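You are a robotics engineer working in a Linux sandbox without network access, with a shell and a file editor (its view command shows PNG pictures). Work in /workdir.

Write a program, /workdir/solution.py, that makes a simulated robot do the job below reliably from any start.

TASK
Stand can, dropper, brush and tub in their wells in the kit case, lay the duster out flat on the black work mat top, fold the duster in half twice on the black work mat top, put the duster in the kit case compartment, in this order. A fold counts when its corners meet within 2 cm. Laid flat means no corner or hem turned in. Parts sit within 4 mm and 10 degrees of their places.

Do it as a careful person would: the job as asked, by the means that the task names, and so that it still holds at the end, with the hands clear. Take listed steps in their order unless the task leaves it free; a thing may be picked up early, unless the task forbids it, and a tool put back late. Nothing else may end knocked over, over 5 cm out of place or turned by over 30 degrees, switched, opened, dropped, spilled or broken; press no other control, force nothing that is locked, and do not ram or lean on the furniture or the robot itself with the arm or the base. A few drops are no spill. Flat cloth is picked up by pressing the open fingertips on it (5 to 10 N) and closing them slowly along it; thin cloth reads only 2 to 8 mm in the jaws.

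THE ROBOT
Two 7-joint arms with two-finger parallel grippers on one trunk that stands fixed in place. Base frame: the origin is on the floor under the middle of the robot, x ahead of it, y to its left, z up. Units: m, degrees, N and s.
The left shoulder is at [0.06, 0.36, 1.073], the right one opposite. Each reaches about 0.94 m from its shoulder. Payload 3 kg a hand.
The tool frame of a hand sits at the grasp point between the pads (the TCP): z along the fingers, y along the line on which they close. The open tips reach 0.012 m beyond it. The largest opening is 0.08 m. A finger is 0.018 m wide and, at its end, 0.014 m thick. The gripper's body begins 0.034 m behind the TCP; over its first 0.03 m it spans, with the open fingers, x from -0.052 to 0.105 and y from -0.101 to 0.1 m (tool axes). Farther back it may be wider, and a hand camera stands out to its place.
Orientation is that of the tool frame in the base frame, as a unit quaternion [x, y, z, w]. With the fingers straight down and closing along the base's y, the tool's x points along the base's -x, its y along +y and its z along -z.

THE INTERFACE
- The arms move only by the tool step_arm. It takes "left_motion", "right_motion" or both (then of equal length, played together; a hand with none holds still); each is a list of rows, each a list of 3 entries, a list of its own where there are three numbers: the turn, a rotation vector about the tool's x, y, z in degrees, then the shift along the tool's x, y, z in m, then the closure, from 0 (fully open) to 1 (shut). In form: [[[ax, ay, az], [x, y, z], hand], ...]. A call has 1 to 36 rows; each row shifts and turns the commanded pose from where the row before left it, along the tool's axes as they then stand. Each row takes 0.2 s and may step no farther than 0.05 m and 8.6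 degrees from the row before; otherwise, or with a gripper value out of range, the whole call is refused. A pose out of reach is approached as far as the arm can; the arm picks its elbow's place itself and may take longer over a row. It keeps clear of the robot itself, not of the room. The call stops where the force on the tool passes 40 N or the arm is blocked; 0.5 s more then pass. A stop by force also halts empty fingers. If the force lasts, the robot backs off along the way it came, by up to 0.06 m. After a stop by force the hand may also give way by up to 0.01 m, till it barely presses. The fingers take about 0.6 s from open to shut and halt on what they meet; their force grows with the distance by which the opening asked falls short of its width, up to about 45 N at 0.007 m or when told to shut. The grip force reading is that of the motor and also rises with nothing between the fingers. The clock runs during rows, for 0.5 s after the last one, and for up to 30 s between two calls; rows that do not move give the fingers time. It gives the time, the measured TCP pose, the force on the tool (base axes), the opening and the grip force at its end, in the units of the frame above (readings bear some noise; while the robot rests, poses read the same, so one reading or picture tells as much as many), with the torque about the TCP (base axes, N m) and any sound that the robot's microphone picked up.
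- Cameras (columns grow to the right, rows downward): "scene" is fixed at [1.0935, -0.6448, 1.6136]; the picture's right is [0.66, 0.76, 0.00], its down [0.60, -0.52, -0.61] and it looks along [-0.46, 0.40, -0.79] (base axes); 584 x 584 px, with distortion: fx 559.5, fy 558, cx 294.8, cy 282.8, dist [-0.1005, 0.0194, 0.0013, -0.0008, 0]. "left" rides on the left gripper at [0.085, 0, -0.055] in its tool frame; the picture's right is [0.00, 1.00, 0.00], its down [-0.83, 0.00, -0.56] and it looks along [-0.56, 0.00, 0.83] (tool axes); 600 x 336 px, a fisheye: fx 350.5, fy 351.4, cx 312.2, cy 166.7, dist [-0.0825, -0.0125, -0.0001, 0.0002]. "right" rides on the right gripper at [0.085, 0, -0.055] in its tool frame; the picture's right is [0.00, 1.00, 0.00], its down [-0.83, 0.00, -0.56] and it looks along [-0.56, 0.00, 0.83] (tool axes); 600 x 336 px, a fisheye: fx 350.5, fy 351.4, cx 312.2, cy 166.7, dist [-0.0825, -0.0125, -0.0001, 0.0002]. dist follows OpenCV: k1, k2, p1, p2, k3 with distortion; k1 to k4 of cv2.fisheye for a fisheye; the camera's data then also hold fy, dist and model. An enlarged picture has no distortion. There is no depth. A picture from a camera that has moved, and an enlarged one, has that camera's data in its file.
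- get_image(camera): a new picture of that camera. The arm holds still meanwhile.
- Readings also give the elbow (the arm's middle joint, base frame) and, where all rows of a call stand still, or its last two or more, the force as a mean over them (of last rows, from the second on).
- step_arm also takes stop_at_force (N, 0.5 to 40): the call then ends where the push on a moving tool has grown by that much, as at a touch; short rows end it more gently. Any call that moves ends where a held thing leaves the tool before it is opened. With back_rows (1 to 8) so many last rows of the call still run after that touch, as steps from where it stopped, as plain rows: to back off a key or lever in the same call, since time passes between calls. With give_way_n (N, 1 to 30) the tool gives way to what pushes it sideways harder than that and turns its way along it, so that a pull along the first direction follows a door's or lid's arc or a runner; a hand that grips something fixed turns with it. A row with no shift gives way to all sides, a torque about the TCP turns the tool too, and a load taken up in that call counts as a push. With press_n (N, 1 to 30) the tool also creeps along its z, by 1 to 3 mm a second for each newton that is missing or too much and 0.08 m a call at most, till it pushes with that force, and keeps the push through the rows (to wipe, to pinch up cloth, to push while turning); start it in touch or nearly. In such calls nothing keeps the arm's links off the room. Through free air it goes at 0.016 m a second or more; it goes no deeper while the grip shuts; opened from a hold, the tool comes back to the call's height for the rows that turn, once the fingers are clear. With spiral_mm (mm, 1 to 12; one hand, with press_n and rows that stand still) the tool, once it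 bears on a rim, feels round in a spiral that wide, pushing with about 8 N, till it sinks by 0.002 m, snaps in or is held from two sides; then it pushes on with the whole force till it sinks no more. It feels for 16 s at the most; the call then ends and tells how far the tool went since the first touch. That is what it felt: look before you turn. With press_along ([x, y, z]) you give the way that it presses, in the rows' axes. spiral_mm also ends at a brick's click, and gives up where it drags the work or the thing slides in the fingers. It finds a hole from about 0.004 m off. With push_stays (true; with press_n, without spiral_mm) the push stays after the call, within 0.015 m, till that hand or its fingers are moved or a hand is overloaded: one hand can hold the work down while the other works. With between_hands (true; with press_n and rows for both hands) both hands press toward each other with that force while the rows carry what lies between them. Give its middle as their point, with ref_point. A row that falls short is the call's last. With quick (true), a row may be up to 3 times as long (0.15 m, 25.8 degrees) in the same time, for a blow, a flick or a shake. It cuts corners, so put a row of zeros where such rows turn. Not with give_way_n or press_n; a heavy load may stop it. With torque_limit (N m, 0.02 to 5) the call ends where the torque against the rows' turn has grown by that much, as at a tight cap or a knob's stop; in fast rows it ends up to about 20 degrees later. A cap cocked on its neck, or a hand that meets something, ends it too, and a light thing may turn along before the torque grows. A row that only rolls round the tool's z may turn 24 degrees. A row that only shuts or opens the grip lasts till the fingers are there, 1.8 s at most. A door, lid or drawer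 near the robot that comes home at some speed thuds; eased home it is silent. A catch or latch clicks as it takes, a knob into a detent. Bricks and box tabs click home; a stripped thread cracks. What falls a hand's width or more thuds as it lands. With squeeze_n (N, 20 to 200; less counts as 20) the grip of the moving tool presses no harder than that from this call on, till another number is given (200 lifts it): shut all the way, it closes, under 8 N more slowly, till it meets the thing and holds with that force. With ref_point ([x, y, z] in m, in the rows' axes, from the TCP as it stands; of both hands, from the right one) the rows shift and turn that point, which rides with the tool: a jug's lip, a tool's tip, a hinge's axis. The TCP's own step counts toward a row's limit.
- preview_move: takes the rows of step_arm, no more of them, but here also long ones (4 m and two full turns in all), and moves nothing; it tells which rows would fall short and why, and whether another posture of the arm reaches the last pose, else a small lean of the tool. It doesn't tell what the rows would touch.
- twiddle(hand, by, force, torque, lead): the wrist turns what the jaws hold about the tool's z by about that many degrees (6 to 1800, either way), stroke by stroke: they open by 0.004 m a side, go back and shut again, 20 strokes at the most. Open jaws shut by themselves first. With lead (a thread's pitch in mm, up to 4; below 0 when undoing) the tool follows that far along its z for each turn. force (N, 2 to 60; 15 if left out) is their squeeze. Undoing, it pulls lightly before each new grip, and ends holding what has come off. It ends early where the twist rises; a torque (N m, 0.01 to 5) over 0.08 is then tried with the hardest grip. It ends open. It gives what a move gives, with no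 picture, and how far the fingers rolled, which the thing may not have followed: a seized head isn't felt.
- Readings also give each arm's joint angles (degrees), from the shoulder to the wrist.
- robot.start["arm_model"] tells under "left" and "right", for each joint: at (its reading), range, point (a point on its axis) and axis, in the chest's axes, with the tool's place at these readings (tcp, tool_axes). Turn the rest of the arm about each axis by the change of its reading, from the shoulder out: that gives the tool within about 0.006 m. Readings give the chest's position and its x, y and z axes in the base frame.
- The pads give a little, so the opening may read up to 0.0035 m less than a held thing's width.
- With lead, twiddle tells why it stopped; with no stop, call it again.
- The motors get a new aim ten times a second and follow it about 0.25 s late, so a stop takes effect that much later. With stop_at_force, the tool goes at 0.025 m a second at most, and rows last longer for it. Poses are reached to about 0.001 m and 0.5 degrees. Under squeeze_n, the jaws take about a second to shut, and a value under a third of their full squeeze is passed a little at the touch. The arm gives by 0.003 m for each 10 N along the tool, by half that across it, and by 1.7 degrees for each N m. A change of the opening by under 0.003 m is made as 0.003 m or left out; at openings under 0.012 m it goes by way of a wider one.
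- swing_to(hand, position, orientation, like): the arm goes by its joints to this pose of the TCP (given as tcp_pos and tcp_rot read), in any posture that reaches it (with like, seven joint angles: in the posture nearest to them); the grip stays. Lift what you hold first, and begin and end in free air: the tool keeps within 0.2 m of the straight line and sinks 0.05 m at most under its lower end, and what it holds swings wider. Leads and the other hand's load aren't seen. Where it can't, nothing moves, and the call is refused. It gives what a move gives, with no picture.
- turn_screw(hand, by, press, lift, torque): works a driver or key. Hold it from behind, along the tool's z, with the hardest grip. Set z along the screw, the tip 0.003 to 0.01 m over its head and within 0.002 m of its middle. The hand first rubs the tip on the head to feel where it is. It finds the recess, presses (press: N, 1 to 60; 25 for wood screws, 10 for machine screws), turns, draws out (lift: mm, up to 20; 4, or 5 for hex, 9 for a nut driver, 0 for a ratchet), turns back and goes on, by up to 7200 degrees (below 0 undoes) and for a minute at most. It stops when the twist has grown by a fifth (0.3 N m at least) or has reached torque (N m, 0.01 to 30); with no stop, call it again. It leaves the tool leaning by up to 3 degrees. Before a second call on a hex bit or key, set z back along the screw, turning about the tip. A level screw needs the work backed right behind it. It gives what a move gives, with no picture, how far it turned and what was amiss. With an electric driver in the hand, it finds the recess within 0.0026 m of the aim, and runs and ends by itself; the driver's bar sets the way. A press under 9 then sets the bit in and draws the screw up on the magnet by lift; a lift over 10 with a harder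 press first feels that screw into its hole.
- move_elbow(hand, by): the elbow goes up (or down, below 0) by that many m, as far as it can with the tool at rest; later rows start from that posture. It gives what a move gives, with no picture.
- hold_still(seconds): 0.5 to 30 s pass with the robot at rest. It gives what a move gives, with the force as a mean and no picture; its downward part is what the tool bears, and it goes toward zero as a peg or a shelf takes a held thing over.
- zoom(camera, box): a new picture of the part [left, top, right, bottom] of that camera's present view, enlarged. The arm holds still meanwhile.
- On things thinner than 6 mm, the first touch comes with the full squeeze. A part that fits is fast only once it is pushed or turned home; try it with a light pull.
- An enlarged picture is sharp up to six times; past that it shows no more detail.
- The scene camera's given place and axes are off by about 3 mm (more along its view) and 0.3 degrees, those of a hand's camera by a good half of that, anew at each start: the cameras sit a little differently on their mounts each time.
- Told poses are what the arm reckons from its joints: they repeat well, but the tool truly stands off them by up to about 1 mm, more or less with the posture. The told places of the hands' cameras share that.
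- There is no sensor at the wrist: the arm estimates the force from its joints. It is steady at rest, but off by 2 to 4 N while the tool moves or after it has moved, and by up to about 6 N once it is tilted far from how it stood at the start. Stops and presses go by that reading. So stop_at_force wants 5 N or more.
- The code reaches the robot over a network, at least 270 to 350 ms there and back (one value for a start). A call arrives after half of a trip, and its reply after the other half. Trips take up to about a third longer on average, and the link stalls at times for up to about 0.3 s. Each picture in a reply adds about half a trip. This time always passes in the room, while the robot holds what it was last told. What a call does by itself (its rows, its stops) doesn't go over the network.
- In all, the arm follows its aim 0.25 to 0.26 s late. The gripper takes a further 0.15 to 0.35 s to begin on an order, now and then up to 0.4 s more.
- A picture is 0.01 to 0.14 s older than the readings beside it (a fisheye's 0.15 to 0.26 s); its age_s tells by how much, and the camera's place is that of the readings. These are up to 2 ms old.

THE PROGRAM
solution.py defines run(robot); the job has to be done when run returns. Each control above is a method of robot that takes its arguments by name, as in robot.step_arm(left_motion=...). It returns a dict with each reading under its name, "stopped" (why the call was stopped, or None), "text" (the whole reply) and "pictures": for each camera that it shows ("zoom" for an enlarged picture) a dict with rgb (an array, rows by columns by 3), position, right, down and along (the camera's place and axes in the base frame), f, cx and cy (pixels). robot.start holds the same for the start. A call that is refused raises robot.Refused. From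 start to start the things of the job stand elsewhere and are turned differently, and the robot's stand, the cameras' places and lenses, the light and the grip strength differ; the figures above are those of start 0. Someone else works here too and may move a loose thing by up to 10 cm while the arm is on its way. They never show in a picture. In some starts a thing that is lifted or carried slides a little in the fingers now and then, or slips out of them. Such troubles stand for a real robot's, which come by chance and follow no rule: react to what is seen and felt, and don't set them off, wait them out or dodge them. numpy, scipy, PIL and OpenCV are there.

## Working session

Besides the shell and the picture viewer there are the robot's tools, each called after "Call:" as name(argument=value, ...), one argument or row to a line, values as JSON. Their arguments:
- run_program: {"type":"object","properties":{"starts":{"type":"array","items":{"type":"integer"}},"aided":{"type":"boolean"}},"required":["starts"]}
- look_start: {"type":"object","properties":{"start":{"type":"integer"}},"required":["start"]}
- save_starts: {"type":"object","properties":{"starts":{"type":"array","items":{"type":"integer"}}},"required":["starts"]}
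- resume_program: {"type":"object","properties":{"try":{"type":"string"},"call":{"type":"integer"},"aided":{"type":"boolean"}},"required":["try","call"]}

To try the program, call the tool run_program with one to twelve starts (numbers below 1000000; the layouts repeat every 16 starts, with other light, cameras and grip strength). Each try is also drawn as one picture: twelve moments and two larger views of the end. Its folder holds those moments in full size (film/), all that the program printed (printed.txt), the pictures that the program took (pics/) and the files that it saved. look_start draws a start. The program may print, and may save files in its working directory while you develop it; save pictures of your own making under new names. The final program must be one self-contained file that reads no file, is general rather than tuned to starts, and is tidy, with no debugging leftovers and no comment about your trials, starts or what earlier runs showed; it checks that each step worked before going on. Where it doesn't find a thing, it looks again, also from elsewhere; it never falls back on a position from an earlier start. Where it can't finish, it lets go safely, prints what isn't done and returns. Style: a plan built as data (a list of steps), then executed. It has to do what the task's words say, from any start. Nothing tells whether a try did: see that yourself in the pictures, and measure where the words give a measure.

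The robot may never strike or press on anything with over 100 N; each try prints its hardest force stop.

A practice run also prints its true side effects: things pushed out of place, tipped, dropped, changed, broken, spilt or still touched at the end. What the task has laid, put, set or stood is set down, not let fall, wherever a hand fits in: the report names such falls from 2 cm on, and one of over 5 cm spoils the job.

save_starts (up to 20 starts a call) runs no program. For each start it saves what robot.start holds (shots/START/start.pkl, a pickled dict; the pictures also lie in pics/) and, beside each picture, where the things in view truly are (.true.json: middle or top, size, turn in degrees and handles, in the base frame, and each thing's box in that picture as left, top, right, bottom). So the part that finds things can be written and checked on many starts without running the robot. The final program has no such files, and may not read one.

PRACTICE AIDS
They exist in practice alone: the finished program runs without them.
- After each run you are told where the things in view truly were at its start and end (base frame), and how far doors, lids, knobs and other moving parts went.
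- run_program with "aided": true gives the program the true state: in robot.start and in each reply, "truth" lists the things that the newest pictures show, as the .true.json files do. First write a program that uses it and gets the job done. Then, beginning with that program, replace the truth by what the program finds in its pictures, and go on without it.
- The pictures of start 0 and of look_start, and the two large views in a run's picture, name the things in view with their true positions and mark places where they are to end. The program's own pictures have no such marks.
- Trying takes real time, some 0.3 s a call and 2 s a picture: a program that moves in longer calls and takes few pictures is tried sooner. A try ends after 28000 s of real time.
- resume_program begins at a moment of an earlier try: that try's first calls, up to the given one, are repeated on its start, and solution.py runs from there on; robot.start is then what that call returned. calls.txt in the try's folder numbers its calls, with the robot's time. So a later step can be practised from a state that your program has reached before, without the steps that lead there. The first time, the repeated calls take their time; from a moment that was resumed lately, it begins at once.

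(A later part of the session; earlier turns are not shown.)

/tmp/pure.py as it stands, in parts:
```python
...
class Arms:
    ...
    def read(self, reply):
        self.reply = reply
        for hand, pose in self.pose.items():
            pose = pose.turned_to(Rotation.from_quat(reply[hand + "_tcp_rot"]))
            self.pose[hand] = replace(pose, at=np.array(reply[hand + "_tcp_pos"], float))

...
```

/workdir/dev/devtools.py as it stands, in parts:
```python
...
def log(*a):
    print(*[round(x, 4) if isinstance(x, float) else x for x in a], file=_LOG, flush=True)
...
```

View /tmp/m.png

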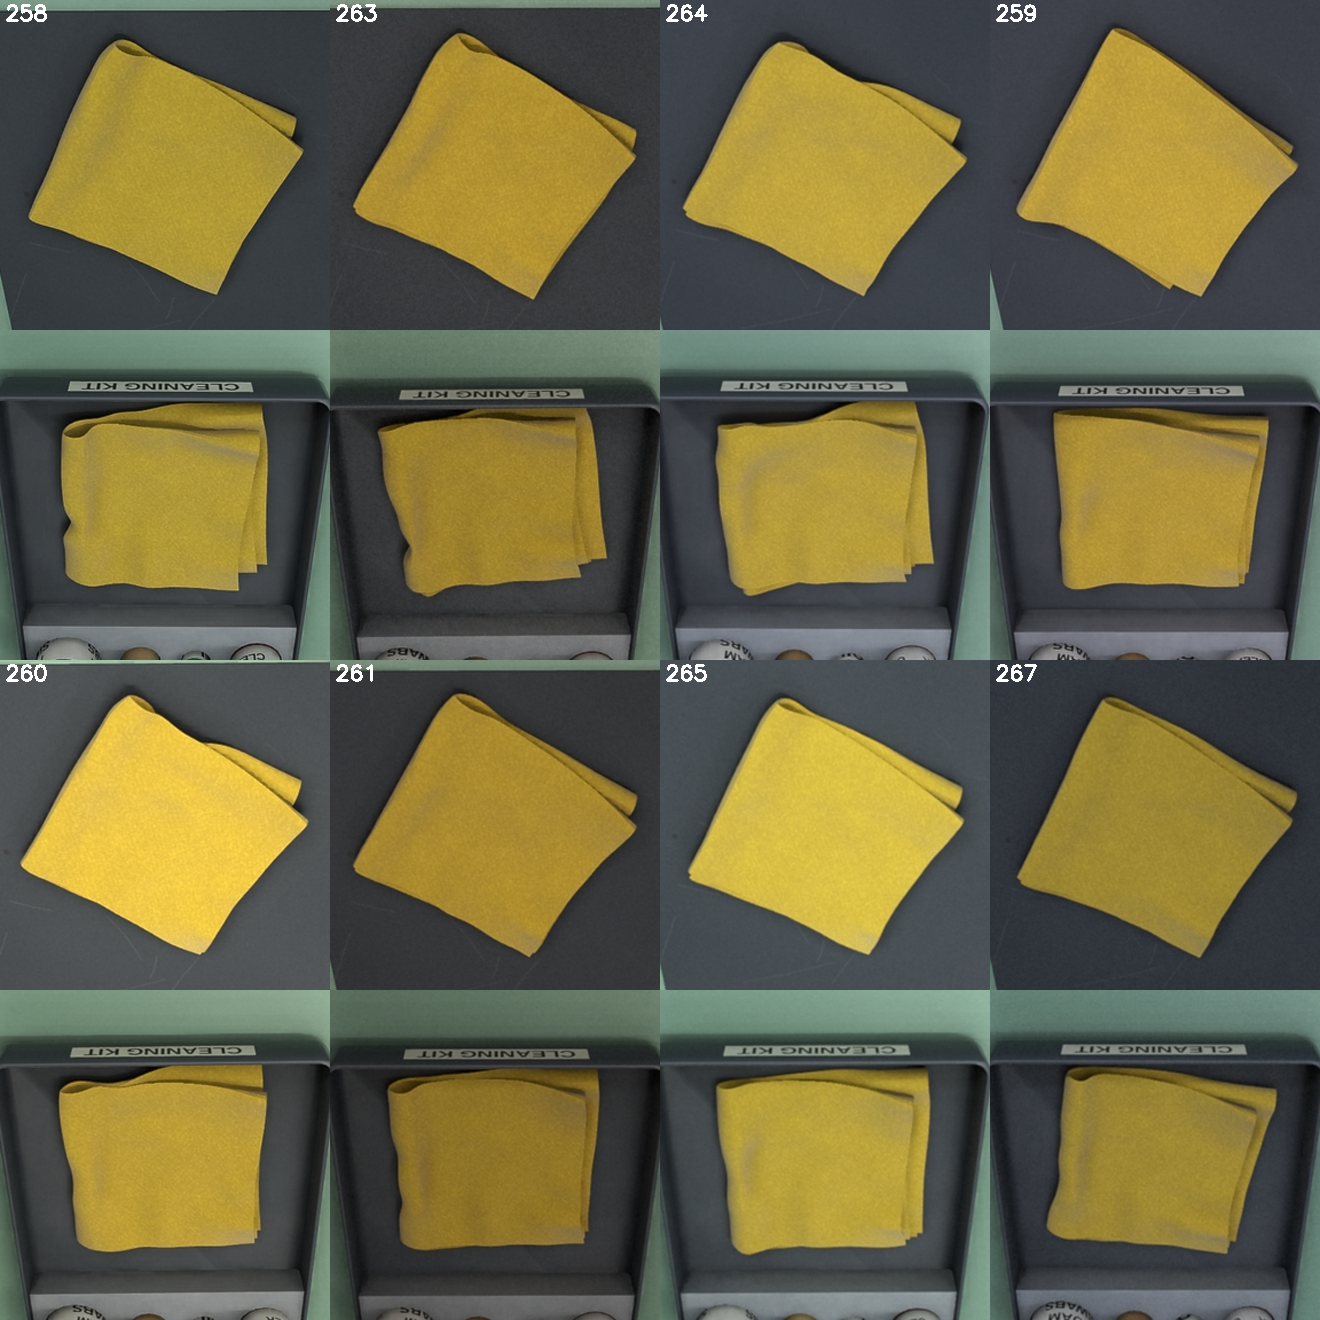

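```bash
cd /workdir; grep -E "JUDGE|=====|TROUBLE" runs/101_start256/log.txt | sed -n '/open the duster/,$p' | sed -E "s/\{'name'.*'own_corners'//" | cut -c1-170 | head -36; python3 - <<'E'
import glob,re,cv2,numpy as np
L=open('/workdir/runs/101_start256/log.txt').read().splitlines()
n0=sum(1 for l in L[:next(i for i,l in enumerate(L) if '===== open the' in l)] if re.match(r'#\d+ zoom',l))
fs=sorted(glob.glob('/workdir/runs/101_start256/pics/*_zoom.png'))[n0:][:25]
ims=[cv2.resize(cv2.imread(f),(280,280)) for f in fs]
while len(ims)%5: ims.append(ims[0]*0)
cv2.imwrite('/tmp/m.png',np.vstack([np.hstack(ims[i:i+5]) for i in range(0,len(ims),5)]))
E
for d in runs/098_* runs/099_* runs/101_*; do echo -n "${d#runs/} "; grep -E "JUDGE [12] " $d/log.txt | head -4 | awk '{printf "%s/%s ", $4, $5}'; echo; done
```

```text
===== open the duster out on the mat call 94
   JUDGE 1 1 0.737 106 : [[0.773, -0.061, 0.757], [0.798, -0.325, 0.744], [0.623, -0.301, 0.743], [0.684, -0.044, 0.743]], 'lies_open': 0.73}
===== lay the duster flat call 110
   JUDGE 1 1 0.863 102 : [[0.846, -0.032, 0.743], [0.856, -0.299, 0.743], [0.629, -0.313, 0.743], [0.607, -0.052, 0.743]], 'lies_open': 0.89}
===== recover lay the duster flat call 121
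   JUDGE 0 0 0.864 103 : [[0.846, -0.032, 0.743], [0.856, -0.299, 0.743], [0.629, -0.313, 0.743], [0.607, -0.052, 0.743]], 'lies_open': 0.89}
===== open the duster out on the mat call 124
TROUBLE the left hand has pinched 0.0 mm of cloth
===== recover open the duster out on the mat call 129
   JUDGE 0 0 0.882 110 : [[0.84, -0.025, 0.743], [0.86, -0.292, 0.743], [0.624, -0.314, 0.743], [0.602, -0.052, 0.743]], 'lies_open': 0.91}
===== open the duster out on the mat call 135
TROUBLE the left hand has pinched 0.0 mm of cloth
===== recover open the duster out on the mat call 140
   JUDGE 0 0 0.912 91 : [[0.838, -0.021, 0.743], [0.865, -0.286, 0.743], [0.611, -0.313, 0.746], [0.601, -0.053, 0.743]], 'lies_open': 0.94}
===== open the duster out on the mat call 146
   JUDGE 1 1 0.815 99 : [[0.638, -0.034, 0.744], [0.624, -0.3, 0.743], [0.801, -0.309, 0.745], [0.804, -0.049, 0.746]], 'lies_open': 0.82}
===== lay the duster flat call 157
   JUDGE 1 1 0.954 102 : [[0.584, -0.049, 0.743], [0.595, -0.316, 0.743], [0.863, -0.284, 0.743], [0.805, -0.022, 0.755]], 'lies_open': 0.96}
   JUDGE 2 1 0.949 123 : [[0.547, -0.051, 0.741], [0.584, -0.316, 0.743], [0.848, -0.26, 0.743], [0.781, -0.019, 0.742]], 'lies_open': 0.96}
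   JUDGE 2 1 0.956 105 : [[0.516, -0.062, 0.729], [0.579, -0.322, 0.743], [0.838, -0.248, 0.743], [0.757, -0.018, 0.743]], 'lies_open': 0.96}
===== recover lay the duster flat call 186
   JUDGE 0 0 0.956 104 : [[0.516, -0.062, 0.729], [0.579, -0.322, 0.743], [0.838, -0.248, 0.743], [0.757, -0.018, 0.743]], 'lies_open': 0.96}
===== open the duster out on the mat call 189
   JUDGE 1 1 0.828 104 : [[0.791, -0.043, 0.745], [0.787, -0.305, 0.745], [0.608, -0.3, 0.747], [0.654, -0.04, 0.743]], 'lies_open': 0.82}
===== lay the duster flat call 201
   JUDGE 1 1 0.858 111 : [[0.838, -0.025, 0.743], [0.871, -0.29, 0.744], [0.604, -0.314, 0.743], [0.663, -0.056, 0.748]], 'lies_open': 0.89}
===== recover lay the duster flat call 212
   JUDGE 0 0 0.858 109 : [[0.838, -0.025, 0.743], [0.871, -0.29, 0.744], [0.604, -0.314, 0.743], [0.663, -0.056, 0.748]], 'lies_open': 0.89}
===== open the duster out on the mat call 215
   JUDGE 1 1 0.766 116 : [[0.678, -0.017, 0.753], [0.62, -0.272, 0.744], [0.797, -0.326, 0.744], [0.826, -0.069, 0.749]], 'lies_open': 0.74}
===== lay the duster flat call 227
   JUDGE 1 1 0.984 96 : [[0.591, -0.045, 0.743], [0.608, -0.314, 0.744], [0.871, -0.3, 0.746], [0.835, -0.039, 0.757]], 'lies_open': 0.99}
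   JUDGE 2 2 0.991 97 : [[0.571, -0.048, 0.743], [0.598, -0.316, 0.744], [0.863, -0.295, 0.746], [0.821, -0.035, 0.757]], 'lies_open': 1.0}
===== fold the duster once call 245
   JUDGE 3 3 0.502 97 : [[0.796, -0.081, 0.743], [0.697, -0.334, 0.743], [0.699, -0.337, 0.746], [0.779, -0.087, 0.759]], 'lies_open': 0.52}
===== fold the duster again call 254
098_start224 0.795/97 0.963/98 0.994/96 
098_start225 0.797/93 0.97/91 0.989/93 
098_start226 0.804/97 0.957/95 0.985/96 
098_start227 0.807/95 0.967/96 0.988/96 
098_start228 0.727/106 0.961/96 0.99/97 
098_start229 0.783/92 0.98/96 0.985/94 
098_start230 0.769/96 0.96/92 0.984/94 
098_start231 0.798/94 0.965/95 0.988/95 
098_start232 0.801/94 0.986/97 0.993/95 
098_start233 0.796/95 0.989/96 0.991/97 
098_start234 0.79/93 0.966/95 0.996/94 
098_start237 0.799/96 0.99/96 0.997/94 
099_start241 0.79/91 0.957/97 0.992/96 
099_start243 0.791/93 0.966/96 0.986/98 
099_start244 0.805/92 0.974/96 0.989/96 
099_start245 0.785/93 0.987/94 0.995/96 
099_start246 0.801/105 0.987/99 1.0/96 0.643/97 
099_start247 0.788/93 0.959/95 0.987/96 
099_start249 0.787/95 0.943/94 0.986/95 
099_start251 0.783/99 0.936/96 0.945/102 0.947/100 
099_start252 0.815/94 0.986/94 0.987/96 
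099_start253 0.793/92 0.958/94 0.976/96 
099_start254 0.76/109 0.97/96 0.975/96 
099_start255 0.746/104 0.935/96 0.999/94 
101_start256 0.737/106 0.863/102 0.815/99 0.954/102 
101_start257 
101_start258 0.792/92 0.971/96 0.975/96 
101_start259 0.782/99 0.978/96 0.985/97 
101_start260 0.808/94 0.972/96 0.996/96 
101_start261 0.791/92 0.983/96 0.988/97 
101_start262 0.788/92 0.986/96 0.989/97 
101_start263 0.75/106 0.967/96 0.993/94 
101_start264 0.779/96 0.973/98 0.99/94 
101_start265 0.758/104 0.984/99 0.988/96 
101_start266 0.79/92 0.965/94 0.991/95 
101_start267 0.763/101 0.949/94 0.983/94 
```

View /tmp/m.png

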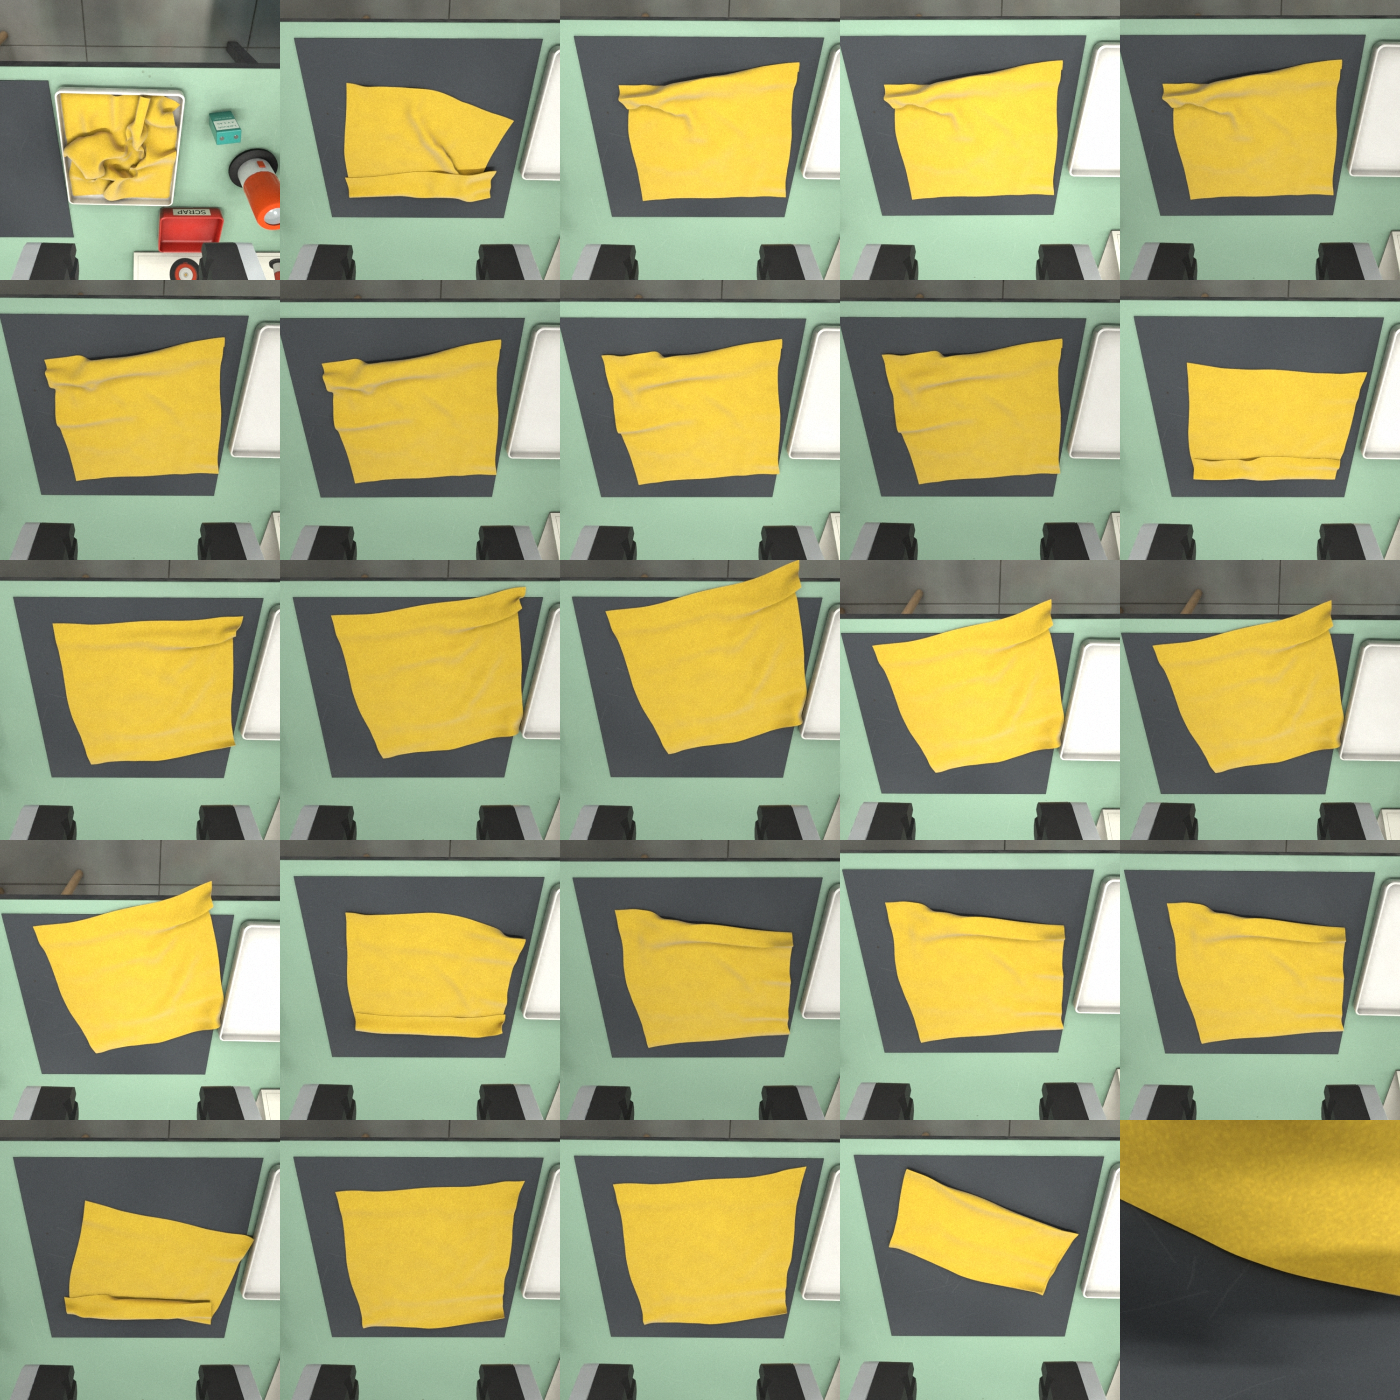

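```bash
cd /workdir && cat src/60_duster.py
```

```text
# ---------------------------------------------------------------- spreading, folding and stowing the duster

RUMPLED, OPEN, FLAT, STRIP, SQUARE, STOWED = range(6)               # how far the duster has got
ASIDE = Pose(np.array([0.52, 0.25, 1.04]), -90.0, opening=GAP)      # where the left hand waits
FOLD_HEADING = 160      # the first fold is laid down this way, so that both hands reach the second
STRIP_GAP = 0.06        # a pinch of two layers gathers this much
WHOLE, HALF = (0.255, 0.28), (0.108, 0.156)                         # the lengths of a spread and of a folded side


class Duster:
    """Spreads the duster on the mat, folds it and stows it."""

    def __init__(self, bench):
        self.bench, self.arms, self.eyes = bench, bench.arms, bench.eyes
        self.hands = Hands(bench.arms)
        self.outline = None
        self.stage = RUMPLED
        self.shaken_out = False     # whether every corner has hung free, so that none can still be turned in
        self.retakes = 0            # how often the strip was put back to be pinched anew

    def has_got_to(self, stage):
        return self.stage >= stage

    def on_mat(self, x, y, z):
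        """A point counted from the mat's middle, along the base's axes."""
        return np.r_[self.bench.mat.origin + [x, y], z]

    def margin(self, points):
        """How far inside the mat's edge the outermost of the points lies."""
        return MAT_SIDE / 2 - np.abs(self.bench.mat.from_base(points)).max()

    def looks(self, stage):
        """Whether the outline last seen fits a stage."""
        outline = self.outline
        if stage == STOWED:
            return within(self.bench.case.from_base(outline.rim), CASE_COMPARTMENT, -0.004).all()
        if stage == SQUARE:
            return outline.share < 0.31
        if stage == STRIP:
            shortest = 0.2 if self.stage == STRIP else 0.24     # a pinch that was undone may leave a ridge
            return 1.9 * shortest < outline.share < 0.56 and outline.has_sides(HALF, (shortest, 0.29))
        if stage == FLAT:
            return (outline.share > 0.97 and outline.has_sides(WHOLE, WHOLE) and self.margin(outline.rim) > -0.006
                    and outline.bluntest_corner() < (132 if self.shaken_out and outline.share > 0.99 else 109))
        return stage == RUMPLED or outline.share > 0.66 and self.margin(outline.middle) > 0

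    def look(self, around, radius=0.2):
        """Look down on a place; tells whether the duster is there, all of it in view."""
        above = {hand: in_reach(hand, pose.raised_to(max(pose.at[2], TRAVEL_Z)))
                 for hand, pose in parted(self.arms.pose, 0.025).items()}
        aside = ASIDE.shifted([0, max(around[1] + 0.1, 0), 0])
        self.arms.move({"left": [above["left"], above["left"].toward(aside, 0.25), aside],
                        "right": [above["right"], above["right"],
                                  looking_at(around - [0.04, 0, 0], 2.5 * radius, 0, opening=GAP)]}, step=0.048)
        for hand in SHOULDERS:
            self.arms.unwind(hand)
        view = self.eyes.zoom("right", around, radius)
        self.outline = find_duster(view, around, 1.3 * radius)
        return self.outline is not None and view.shows(self.outline.rim, border=4).all()

    def find(self, around=None):
        """Get the duster's outline where it is thought to be; else wherever a view of the whole bench shows it."""
        if around is not None and self.look(around):
            return
        for view in self.bench.overviews():
            rough = self.outline or find_duster(view, np.r_[BENCH_MIDDLE, CLOTH_Z], 0.7, 0.003)
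            if rough and (self.look(rough.middle) or self.outline and self.look(self.outline.middle, 0.24)):
                return
            self.outline = None
        raise Trouble("the duster is not to be seen")

    def judge(self, aim, around=None):
        """Look at the duster, on the mat unless told otherwise, and note how far it has got, up to an aim."""
        self.find(self.on_mat(0, 0, MAT_Z) if around is None else around)
        self.stage = next(filter(self.looks, range(aim, -1, -1)))

    def lift_from_dish(self):
        """Pinch the two near corners, clear of the dish's walls, and lift them till the duster hangs spread."""
        corners = self.outline.corners()
        forward = bearing(corners[2] + corners[3] - corners[0] - corners[1])
        ahead, left = heading(forward), heading(forward + 90)
        wider = 0.008 * min(self.hands.misses, 3)
        depth = (self.outline.rim @ ahead).min() + 0.034 + wider / 2
        self.hands.pinch({hand: nip(hand, corner + ahead * (depth - corner @ ahead) + inset * left, forward, yaw,
                                    gap + wider, (0, 12), 0.762)
                          for hand, corner, inset, yaw, gap in (("left", corners[0], -0.012, -90, 0.026),
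                                                                ("right", corners[1], 0.017, 90, GAP))})
        start = self.hands.middle()
        self.hands.carry([self.hands.placed(start + 0.01 * ahead, start[2] + 0.06)], step=0.02)
        self.hands.held = {hand: Pose(start + [0, side * 0.116, 0], -90 * side) for hand, side in zip(SHOULDERS, (1, -1))}
        self.hands.carry([self.hands.placed(start - [0, 0.05, 0], 1.02)], step=0.035)

    def take_near_corners(self):
        """Pinch the near corners, close to their side edges. Returns the heading faced and how deep the pinches are."""
        corners = self.outline.corners()
        forward = bearing(corners[0] - corners[1]) - 90
        ahead, left = heading(forward), heading(forward + 90)
        nips = {}
        for hand, corner, side in zip(SHOULDERS, corners, (1, -1)):
            edge = (self.outline.beside(corner, -40 * side) - corner) @ left
            point = corner + ahead * (0.010 + 0.004 * (self.hands.misses % 3) + GAP / 2) + left * (edge - side * 0.013)
            nips[hand] = nip(hand, point, forward, -side * 110)
        if np.linalg.norm(nips["left"].at - nips["right"].at) < 0.155:
            del nips["left"]        # there is no room for both hands
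        self.hands.pinch(nips, dict.fromkeys(SHOULDERS, -ahead))
        return forward, (self.hands.middle() - corners[:2].mean(0)) @ ahead

    def lay_away(self, turn=0.0):
        """Drape the hanging duster away from the robot, so that its free edge lies flat on the near side."""
        stations = ((-0.16, 1.03, 0), (-0.15, 0.995, 0), (-0.06, 0.91, 10), (0.02, 0.845, 20), (0.07, 0.795, 25))
        way = drawn_in([self.hands.placed(self.on_mat(x, 0.01, 0), z, turn, lean * heading(0)) for x, z, lean in stations],
                       leeway=10)
        self.hands.carry(way[:1], step=0.035)
        self.hands.carry(way[1:])
        self.hands.release(opening=GAP)

    def open_out(self):
        """Lift the duster by its near corners, so that the rest falls open, and lay it on the mat."""
        self.find(self.outline and self.outline.middle)
        if self.bench.mat.from_base(self.outline.middle)[1] > MAT_SIDE / 2:
            self.lift_from_dish()
            self.lay_away()
        else:
            forward, _ = self.take_near_corners()
            self.hands.lift(0.04, DUSTER_SIDE)
            self.lay_away(-forward)
        self.judge(OPEN)

    def pull_taut(self):
        """Draw the near corners back and apart, till the sides and the near edge have no slack."""
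        corners = self.outline.corners()
        left = unit(corners[0] - corners[1])
        apart = np.clip(DUSTER_SIDE - np.linalg.norm(corners[0] - corners[1]), 0, 0.04) / 2 + 0.002
        back = np.cross(UP, left)
        nips, ways = {}, {}
        for hand, near, far, side in zip(SHOULDERS, corners, corners[::-1], (1, -1)):
            nips[hand] = nip(hand, near - 0.012 * back - 0.012 * side * left, bearing(back), -90 * side, 0)
            slack = np.clip(DUSTER_SIDE - np.linalg.norm(near - far), 0, 0.04)
            ways[hand] = back * (slack + np.clip(self.margin(near + slack * back) - 0.005, 0, 0.008)) + side * apart * left
        self.hands.tug(nips, ways)

    def lay_flat(self):
        """Take the near corners, drape the duster toward the robot and pull it taut."""
        forward, inset = self.take_near_corners()
        length, toward = DUSTER_SIDE - inset, heading(180)
        self.hands.lift(0.04, length + 0.03)
        self.hands.drape(steep_drape(length, 0.008), self.on_mat(inset - 0.133, 0.012, 0.768), toward, -forward, step=0.022)
        self.hands.unpinch(dict.fromkeys(SHOULDERS, toward))
        self.judge(OPEN)
        for _ in range(2):
            if self.stage < FLAT and self.outline.share > 0.88:
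                self.pull_taut()
                self.judge(FLAT)
        if self.stage < FLAT:
            # The far corners fall open when it is lifted next, the near ones the time after.
            self.stage, self.shaken_out = RUMPLED, True

    def fold_once(self):
        """Pinch both ends of the middle line, lift it till the halves hang together, and drape them."""
        corners = self.outline.corners()
        left, right = (corners[0] + corners[3]) / 2, (corners[1] + corners[2]) / 2
        line = bearing(left - right)
        self.hands.pinch({hand: nip(hand, end + 0.001 * heading(line - 90) - side * 0.02 * heading(line), line + 90, -90 * side)
                          for hand, end, side in zip(SHOULDERS, (left, right), (1, -1))})
        length, toward = (DUSTER_SIDE - GAP) / 2, heading(FOLD_HEADING)
        self.hands.lift(0.04, length + 0.03)
        middle = self.on_mat(-0.053, 0.012, 0.761)
        self.hands.drape(steep_drape(length, 0.012), middle + toward * (length - DUSTER_SIDE / 4), toward,
                         FOLD_HEADING - 90 - line, trail=12)
        self.hands.release(toward)
        self.judge(STRIP)

    def bulges(self, hand, toward):
        """Whether the lowest layer has caught on a hand's front finger, and so loops out ahead of it."""
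        pose, view = self.arms.pose[hand], self.eyes.look(hand)
        ahead = 0.006 * np.sign(pose.turn.inv().apply(toward)[1])
        below_finger = pose.at + pose.turn.apply([(0.009, ahead, z) for z in np.arange(0.012, 0.03, 0.001)])
        return view.sample(below_finger, colour_map(view, "yellow")).mean() > 0.08

    def strip_nips(self):
        """How the hands pinch the middle of the strip, leaning apart, and the direction along the strip.

        The left one takes the closed edge. At the open edge the lower layer stands out a little: the right hand sets
        the low side of its fingertips on that, so that the lower layer is gathered and takes the upper one along."""
        corners = self.outline.corners(FOLD_HEADING + 180)
        toward = unit(corners[2] - corners[3])
        out = np.cross(UP, toward)
        closed, opened = self.outline.edge(corners[:2].mean(0), -out), self.outline.edge(corners[2:].mean(0), out)
        view = self.bench.look_at(opened, 0.17, 0, 0.06)
        rim = [rim_near(view, opened + side * (STRIP_GAP / 2 + 0.004) * toward, out) for side in (-1, 1)]
        along = bearing(rim[1] - rim[0])
        for lean in range(24, 8, -1):
            inset = 0.0105 - 0.001 / np.tan(np.radians(lean)) + 0.002 * min(self.hands.misses, 2)
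            right = nip("right", np.mean(rim, 0) - inset * out + 0.0015 * toward, along, bearing(-out), STRIP_GAP,
                        -lean * heading(along + 90)[:2], TOUCH_Z + 0.001, leeway=0)
            if reach_left("right", right) > -0.008:
                break
        left = nip("left", closed + 0.0195 * out - 0.0015 * toward, bearing(toward), bearing(out), STRIP_GAP, 22 * out[:2],
                   TOUCH_Z + 0.001, leeway=0)
        return {"left": left, "right": right}, toward

    def strip_ends(self):
        """How far the ends of the lifted strip are askew, by how much one half is longer, and how far apart they lie."""
        left, right = (self.arms.pose[hand].at for hand in SHOULDERS)
        out, view = unit((right - left) * [1, 1, 0]), self.eyes.look("right")
        along, plane = np.cross(UP, out), grid(right[:2] - 0.13, right[:2] + 0.13, 0.0005, MAT_Z + 0.002)
        cloth = plane[(view.sample(plane, colour_map(view, "yellow")) > 0.5) & ((plane - right) @ out > -0.04)] - right
        if not len(cloth):
            raise Trouble("the strip's ends are not to be seen")
        first, second = (cloth[np.argmax(cloth @ (side * along + 0.7 * out))] for side in (1, -1))
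        return (first - second) @ out, (first + second) @ along, (first - second) @ along

    def take_strip(self):
        """Pinch the strip's middle and lift it a little; put it back if its corners would not meet."""
        nips, toward = self.strip_nips()
        self.hands.pinch(nips, thickest=0.0055, leeway=0)
        self.hands.held = parted(self.hands.held, 0.0015)
        self.hands.lift(0.04)
        askew, longer, apart = self.strip_ends()
        if self.retakes < 3 and not (-0.013 < askew < 0.004 and -0.004 < longer < 0.018 and apart < 0.204):
            self.retakes += 1
            self.hands.unpinch(NOWHERE, slack=0.014)
            raise Trouble("the strip was not pinched on its middle line")
        return toward

    def fold_again(self):
        """Fold the strip as the sheet was folded."""
        length, turn = (DUSTER_SIDE - STRIP_GAP) / 2 + 0.005, -10
        toward = heading(bearing(self.take_strip()) + turn)
        drape = partial(self.hands.drape, end=self.on_mat(-0.06, -0.09, 0.766), toward=toward, turn=turn, trail=20)
        self.hands.lift(length + 0.03)
        drape(trailing_drape(length))
        for _ in range(2):
            caught = [hand for hand in SHOULDERS if self.bulges(hand, toward)]
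            if not caught:
                break
            self.hands.grip_anew(caught)
            drape([(0.04, 0.6 * length), (0.1, length + 0.03), *trailing_drape(length)])
        self.hands.release(toward, 0.04, 0.015)
        self.judge(SQUARE)

    def stow(self):
        """Take the folded duster by its last fold and draw it, its front well clear of the wall, into the compartment."""
        case, corners = self.bench.case, self.outline.corners(FOLD_HEADING - 90)
        out, along = heading(bearing(corners[0] - corners[1]) + 90), heading(case.yaw - 90)
        edge = self.outline.edge(self.outline.middle, out)
        gap = 0.036 + 0.004 * self.hands.misses

        # The hand stands almost upright, so that its inner finger pins all the layers while the outer one slides.
        self.hands.pinch({"right": nip("right", edge + (0.004 - gap / 2) * out, bearing(out), -30, gap, -3 * out[:2], TOUCH_Z + 0.002)},
                         {"right": out})
        turn = (bearing(along) - bearing(out) + 180) % 360 - 180
        x, wall = np.mean(CASE_COMPARTMENT, 0)[0] - 0.005, CASE_OUTLINE[1][1]
        stations = ((0.11, 0.785, -5), (0.07, 0.815, -13), (0.035, 0.835, -17), (-0.02, 0.835, -17), (-0.08, 0.815, -13),
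                    (-0.112, 0.785, -5), (-0.145, 0.765, 3))
        reached = case.from_base(edge)[1] - wall
        ahead = [station for station in stations if station[0] < reached] or stations[-1:]
        self.hands.carry([self.hands.placed(self.hands.middle() + 0.02 * out * (reached > 0.06), 0.775)]
                         + [self.hands.placed(case.to_base(x, wall + y, 0), z, turn, lean * along) for y, z, lean in ahead],
                         step=0.011)
        self.hands.release(along, sweep=0.008)
        self.judge(STOWED, case.to_base(x, 0, MAT_Z))

    def recover(self):
        """After a mishap: lay down what the hands still hold, and look how the duster lies."""
        arms, hands = self.arms, self.hands
        arms.read(arms.robot.hold_still(seconds=0.5))
        height = max((arms.pose[hand].at[2] for hand in hands.held), default=0)
        if height > 0.82:
            hands.held = {hand: arms.pose[hand].opened(0) for hand in hands.held if hands.holds(hand)}
            if hands.held:
                self.lay_away()
        elif height > 0.775:
            hands.release()
        elif hands.held:
            hands.unpinch(hands.outward)
        self.judge(self.stage, self.outline and self.outline.middle)
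```

```bash
cd /workdir && cat src/00_head.py src/50_cloth.py src/80_plan.py
```

```text
"""Pack the cleaning kit: stand four parts in their wells, spread the duster, fold it twice and stow it."""
from collections import Counter
from collections.abc import Callable
from contextlib import suppress
from dataclasses import dataclass, replace
from functools import partial
from itertools import product

import cv2
import numpy as np
from scipy import ndimage
from scipy.optimize import least_squares
from scipy.spatial import cKDTree
from scipy.spatial.transform import Rotation

UP = np.array([0.0, 0.0, 1.0])

# ---------------------------------------------------------------- what the things are like (m)

TABLE_Z = 0.740
MAT_Z = 0.742
MAT_SIDE = 0.34
BENCH_MIDDLE = (0.8, -0.2)
RIGHT_RANGE = ((0.5, -0.8), (1.0, 0.0))     # the stretch of table where the right hand can work

# The case's frame: origin in the middle of the row of wells, x away from the compartment.
CASE_FLOOR_Z, CASE_BLOCK_Z, CASE_RIM_Z = 0.744, 0.7695, 0.774
CASE_OUTLINE = ((-0.217, -0.103), (0.039, 0.103))
CASE_BLOCK = ((-0.035, -0.099), (0.035, 0.099))
CASE_COMPARTMENT = ((-0.212, -0.099), (-0.036, 0.099))


@dataclass(frozen=True)
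class Part:
    """A round part. Heights count from its foot."""
    name: str
    rings: tuple        # (height, radius) at each corner of its outline and each change of colour
    bands: tuple        # (from, to, colour)
    grip_height: float
    grip_width: float
    well_y: float
    well_radius: float

    @property
    def height(self):
        return self.rings[-1][0]

    @property
    def radius(self):
        return max(r for _, r in self.rings)

    def radius_at(self, height):
        return np.interp(height, *zip(*self.rings))


CAN = Part(
    "can", rings=((.002, .0179), (.0243, .0178), (.0588, .0178), (.0833, .0182), (.106, .0183), (.108, .0171)),
    bands=((.005, .021, "red"), (.027, .056, "label"), (.062, .104, "red")),
    grip_height=0.094, grip_width=0.037, well_y=0.0715, well_radius=0.0194)
DROPPER = Part(
    "dropper", rings=((.002, .0101), (.0129, .0100), (.031, .0101), (.043, .0102), (.046, .0102), (.0505, .0069),
                      (.0593, .007), (.0626, .0029), (.074, .0015)),
    bands=((.004, .011, "leaf"), (.015, .029, "label"), (.033, .041, "leaf"), (.045, .048, "label"),
           (.053, .061, "leaf")),
    grip_height=0.050, grip_width=0.020, well_y=0.0265, well_radius=0.0114)
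BRUSH = Part(
    "brush", rings=((0, .014), (.031, .0139), (.048, .0116), (.057, .0118), (.083, .0145), (.090, .010)),
    bands=((.004, .044, "wood"), (.061, .088, "black")),
    grip_height=0.079, grip_width=0.028, well_y=-0.0145, well_radius=0.0149)
TUB = Part(
    "tub", rings=((0, .0227), (.018, .0226), (.0458, .0227), (.065, .0235), (.0766, .0236)),
    bands=((.003, .015, "blue"), (.021, .043, "label"), (.049, .062, "blue"), (.067, .075, "label")),
    grip_height=0.066, grip_width=0.047, well_y=-0.0685, well_radius=0.0244)
PARTS = (CAN, DROPPER, BRUSH, TUB)




# ---------------------------------------------------------------- handling cloth

GAP = 0.04              # the width of cloth that a pinch gathers
TOUCH_Z = 0.7575        # the TCP's height with the fingertips on cloth that lies on the mat
YAWS = {"left": (-250, 90), "right": (-130, 200)}
LEEWAY = 60             # the degrees by which a hand may lean to reach farther
NOWHERE = dict.fromkeys(SHOULDERS, np.zeros(3))


def in_reach(hand, pose, leeway=LEEWAY, level=np.zeros(3)):
    """The pose leaned away from the shoulder, about its fingertips, till the arm reaches it; `level` stays level."""
    tips = pose.at + 0.012 * pose.pointing
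    away = tips - SHOULDERS[hand]
    away = unit((away - away @ level * level)[:2])
    for extra in range(0, leeway + 1, 2):
        leaned = replace(pose, lean=np.add(pose.lean[:2], extra * away))
        leaned = replace(leaned, at=tips - 0.012 * leaned.pointing)
        if reach_left(hand, leaned) >= 0.012:
            break
    return leaned


def drawn_in(way, leeway=LEEWAY):
    """A list of {hand: pose}, moved toward the robot as far as the arms need."""
    for by in np.arange(0, 0.08, 0.004):
        moved = [{hand: pose.shifted(by * heading(160)) for hand, pose in poses.items()} for poses in way]
        if min(reach_left(hand, in_reach(hand, pose, leeway)) for poses in moved for hand, pose in poses.items()) >= 0.006:
            break
    return moved


def nip(hand, point, across, yaw, gap=GAP, lean=(0.0, 0.0), z=TOUCH_Z, leeway=LEEWAY):
    """The pose with the open fingertips on the cloth round a point, closing along a heading, at about that yaw."""
    yaw = min((y for y in across + 90 + 180 * np.arange(-4, 4) if YAWS[hand][0] < y < YAWS[hand][1]),
              key=lambda y: abs(y - yaw))
    pose = Pose(np.r_[point[:2], z - 0.012], yaw, lean, gap)
    pose = in_reach(hand, pose.shifted(-0.012 * pose.pointing), leeway, heading(across) * (gap > 0))
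    return pose.shifted(0.009 * abs(pose.turn.as_matrix()[2, 0]) * UP)


def steep_drape(length, drag):
    """Stations (how far before its end, how far above) of a way that sets hanging cloth down on its lower edge."""
    arc = ((length + 0.014, length + 0.022), (length + 0.012, length), (0.62 * length + 0.004, 0.7 * length),
           (0.27 * length + 0.004, 0.37 * length), (0, 0.08 * length), (-drag, 0))
    return [(back + drag, up) for back, up in arc]


def trailing_drape(length):
    """Stations of a way that first trails the lower edges over the mat, so that none of several layers tucks in."""
    return [(length + 0.075, length + 0.02), (length + 0.04, length - 0.022), (length - 0.01, length - 0.022),
            (0.52 * length, 0.5 * length), (0.012, 0.08 * length), (0, 0)]


def parted(poses, by):
    """Poses of one hand or both, each moved that far away from the other."""
    middle = np.mean([pose.at for pose in poses.values()], 0)
    return {hand: pose.shifted(by * unit((pose.at - middle) * [1, 1, 0])) for hand, pose in poses.items()}


class Hands:
    """Pinches, drapes and lets go of cloth with one hand or both."""

    def __init__(self, arms):
        self.arms = arms
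        self.nips = {}          # how each hand was to be set on the cloth
        self.outward = NOWHERE  # the side of the finger that slid, where only one did
        self.held = {}          # the pose at which each hand pinched
        self.leeway = LEEWAY
        self.misses = 0         # pinches that have failed in a row

    def go(self, poses, step=0.025):
        """Lead the hands through a list of {hand: pose}."""
        self.arms.move({hand: [in_reach(hand, at[hand], self.leeway) for at in poses] for hand in poses[0]}, step)

    def hover(self, nips):
        """Bring the open hands over their nips, each from its own side."""
        now = self.arms.pose
        self.go([{hand: now[hand].raised_to(max(now[hand].at[2], TRAVEL_Z)) for hand in nips},
                 {hand: in_reach(hand, pose.raised_to(TRAVEL_Z)) for hand, pose in parted(nips, 0.04).items()},
                 {hand: pose.shifted(0.06 * UP) for hand, pose in parted(nips, 0.008).items()},
                 {hand: pose.shifted(0.022 * UP) for hand, pose in nips.items()}], step=0.045)

    def press(self, ways, force):
        """Follow poses with the fingertips pressed down."""
        down = unit(sum(self.arms.pose[hand].turn.inv().apply(-UP) for hand in ways))
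        self.arms.play(ways, press_n=force, press_along=down.tolist())

    def touch(self, nips, leeway=LEEWAY):
        """Set the fingertips down on the cloth; returns the poses reached."""
        self.leeway = leeway
        self.hover(nips)
        self.arms.play({hand: [pose] for hand, pose in nips.items()}, step=0.006, stop_at_force=7)
        return {hand: self.arms.pose[hand].opened(pose.opening) for hand, pose in nips.items()}

    def rise(self, hands):
        now = {hand: self.arms.pose[hand] for hand in hands}
        self.arms.play({hand: [parted(now, apart)[hand].shifted(rise * UP) for rise, apart in ((0.02, 0.002), (0.1, 0.025))]
                        for hand in hands})

    def tug(self, nips, ways):
        """Draw the cloth over the mat under the shut fingertips."""
        self.press({hand: [pose.shifted(ways[hand] * share) for share in (0, 0, 0, 0, *np.linspace(0.125, 1, 8))]
                    for hand, pose in self.touch(nips).items()}, 4)
        self.rise(nips)

    def pinch(self, nips, outward=NOWHERE, thickest=FULL_OPENING, leeway=LEEWAY):
        """Press the fingertips on the cloth and close them slowly; with `outward`, only the outer finger slides."""
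        arms = self.arms
        self.held, self.nips, self.outward = self.touch(nips, leeway), nips, outward
        steps = int(max(pose.opening - 0.008 for pose in nips.values()) / 0.0045)
        self.press({hand: [pose.opened(w).shifted(outward[hand] * (w - pose.opening) / 2)
                           for w in [pose.opening] * 4 + [*np.linspace(pose.opening, 0.008, steps + 1)[1:], 0, 0, 0]]
                    for hand, pose in self.held.items()}, 7)
        for _ in range(4):
            ways = {hand: way for hand in nips if (way := self.regrip(hand, thickest))}
            if ways:
                arms.play(ways)
        self.held = {hand: arms.pose[hand].opened(0) for hand in nips}
        for hand in nips:
            if not self.holds(hand) or arms.width(hand) > thickest:
                self.misses += 1
                raise Trouble(f"the {hand} hand has pinched {1000 * arms.width(hand):.1f} mm of cloth")
        self.misses = 0

    def regrip(self, hand, thickest):
        """The poses that grip anew where the jaws have halted on a bunch and so hold loosely; else none."""
        pose, width = self.arms.pose[hand], self.arms.width(hand)
        if width > thickest:
            eased = pose.raised_to(self.nips[hand].at[2] + 0.003)
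            return [eased.opened(w) for w in (0.016, 0.016, 0.016, 0.011, 0.006, 0, 0, 0)]
        if self.arms.reply[hand + "_gripper_force"] < 11:
            return [pose.opened(w) for w in [max(width + 0.002, 0.005)] * 3 + [0] * 5]
        return []

    def grip_anew(self, hands):
        """Ease the jaws round cloth that rests on the mat, so that no layer stays caught on a fingertip."""
        self.arms.move({hand: [self.arms.pose[hand].opened(w) for w in [0.009] * 3 + [0] * 4] for hand in hands})

    def holds(self, hand):
        return self.arms.width(hand) > 0.001

    def check_hold(self):
        for hand in self.held:
            if not self.holds(hand):
                raise Trouble(f"the duster is not in the {hand} hand")

    def middle(self):
        return np.mean([pose.at for pose in self.held.values()], 0)

    def placed(self, point, z, turn=0.0, lean=np.zeros(3)):
        """The holding hands, as far apart as they pinched, with their middle at a point and a height."""
        about = Rotation.from_euler("z", turn, degrees=True)
        return {hand: Pose(np.r_[point[:2], z] + about.apply((pose.at - self.middle()) * [1, 1, 0]), pose.yaw + turn,
                           (about.apply([*pose.lean[:2], 0]) + lean)[:2]) for hand, pose in self.held.items()}

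    def carry(self, poses, step=0.025):
        self.go(poses, step)
        self.check_hold()

    def lift(self, *rises):
        start = self.middle()
        self.carry([drawn_in([self.placed(start, start[2] + rise)], self.leeway)[0] for rise in rises])

    def drape(self, stations, end, toward, turn, trail=0.0, step=0.018):
        """Lay hanging cloth down along a direction, with the fingers trailing by some degrees, up to an end point."""
        way = drawn_in([self.placed(end - toward * back, end[2] + up, turn, -trail * toward) for back, up in stations],
                       self.leeway)
        self.carry(way[:1])
        self.carry(way[1:], step)

    def release(self, outward=np.zeros(3), opening=0.03, sweep=0.0):
        """Open and rise; with `outward`, only the outer finger moves, and then the inner one sweeps the loop over."""
        ways = {}
        for hand in self.held:
            way = [self.arms.pose[hand].opened(w).shifted(outward * w / 2)
                   for w in opening * np.array([0.25, 0.5, 0.75, 1, 1, 1])]
            ways[hand] = way + [way[-1].shifted(share * sweep * outward + rise * UP)
                                for share, rise in ((0.5, 0.006), (1, 0.012), (1, 0.03), (1, 0.1))]
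        self.held = {}
        self.arms.play(ways)

    def unpinch(self, outward, slack=0.0):
        """Let go by undoing the pinch: the fingertips stroke the gathered cloth, and some slack, flat."""
        arms, nips = self.arms, {hand: self.nips[hand] for hand in self.held}
        arms.play({hand: [arms.pose[hand].shifted(-0.008 * outward[hand]).raised_to(pose.at[2])]
                   for hand, pose in nips.items()}, step=0.005)
        ways = {}
        for hand, pose in nips.items():
            widest = pose.opening + slack + (0.012 if outward[hand].any() else 0.003)
            ways[hand] = [arms.pose[hand].opened(w).shifted(outward[hand] * w / 2)
                          for w in [0, 0, 0, *np.linspace(0.008, widest, 10), widest]]
        self.press(ways, 4 if any(outward[hand].any() for hand in nips) else 6)
        self.held = {}
        self.rise(nips)


# ---------------------------------------------------------------- the plan

@dataclass(frozen=True, eq=False)
class Step:
    name: str
    act: Callable           # does the step and looks at the outcome
    done: Callable          # tells, from what was last seen, whether the step is done
    recover: Callable       # makes things safe after the step has failed
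    tries: int


def plan(bench):
    parts, duster = Parts(bench), Duster(bench)

    def stow_and_look_over():
        duster.stow()
        parts.check_wells()

    return [
        Step("find the mat and the case", bench.get_bearings, bench.has_bearings, bench.clear_hands, 3),
        *(Step(f"stand the {part.name} in its well", partial(parts.stand, part), partial(parts.is_seated, part),
               parts.recover, 16) for part in PARTS),
        *(Step(name, act, partial(duster.has_got_to, stage), duster.recover, tries) for name, act, stage, tries in (
            ("open the duster out on the mat", duster.open_out, OPEN, 7),
            ("lay the duster flat", duster.lay_flat, FLAT, 4),
            ("fold the duster once", duster.fold_once, STRIP, 4),
            ("fold the duster again", duster.fold_again, SQUARE, 7),
            ("put the duster in the compartment", stow_and_look_over, STOWED, 4)))]


def execute(steps, mishaps):
    """Do the first step that is not done, again and again, till none is left or one has had all its tries."""
    tried, failed = Counter(), None
    while step := failed or next((step for step in steps if not step.done()), None):
        try:
            if failed:
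                failed = None
                step.recover()
            elif tried[step] < step.tries:
                step.act()
                if not step.done():
                    raise Trouble("it does not look right")
                tried[step] += 1
            else:
                return
        except mishaps as mishap:
            print(f"{step.name}: {mishap}")
            tried[step] += 1
            failed = step if tried[step] <= step.tries else None


def run(robot):
    bench = Bench(robot)
    steps = plan(bench)
    execute(steps, (Trouble, robot.Refused))
    bench.clear_hands()
    undone = [step.name for step in steps if not step.done()]
    print("not done: " + "; ".join(undone) if undone else "all done")
```

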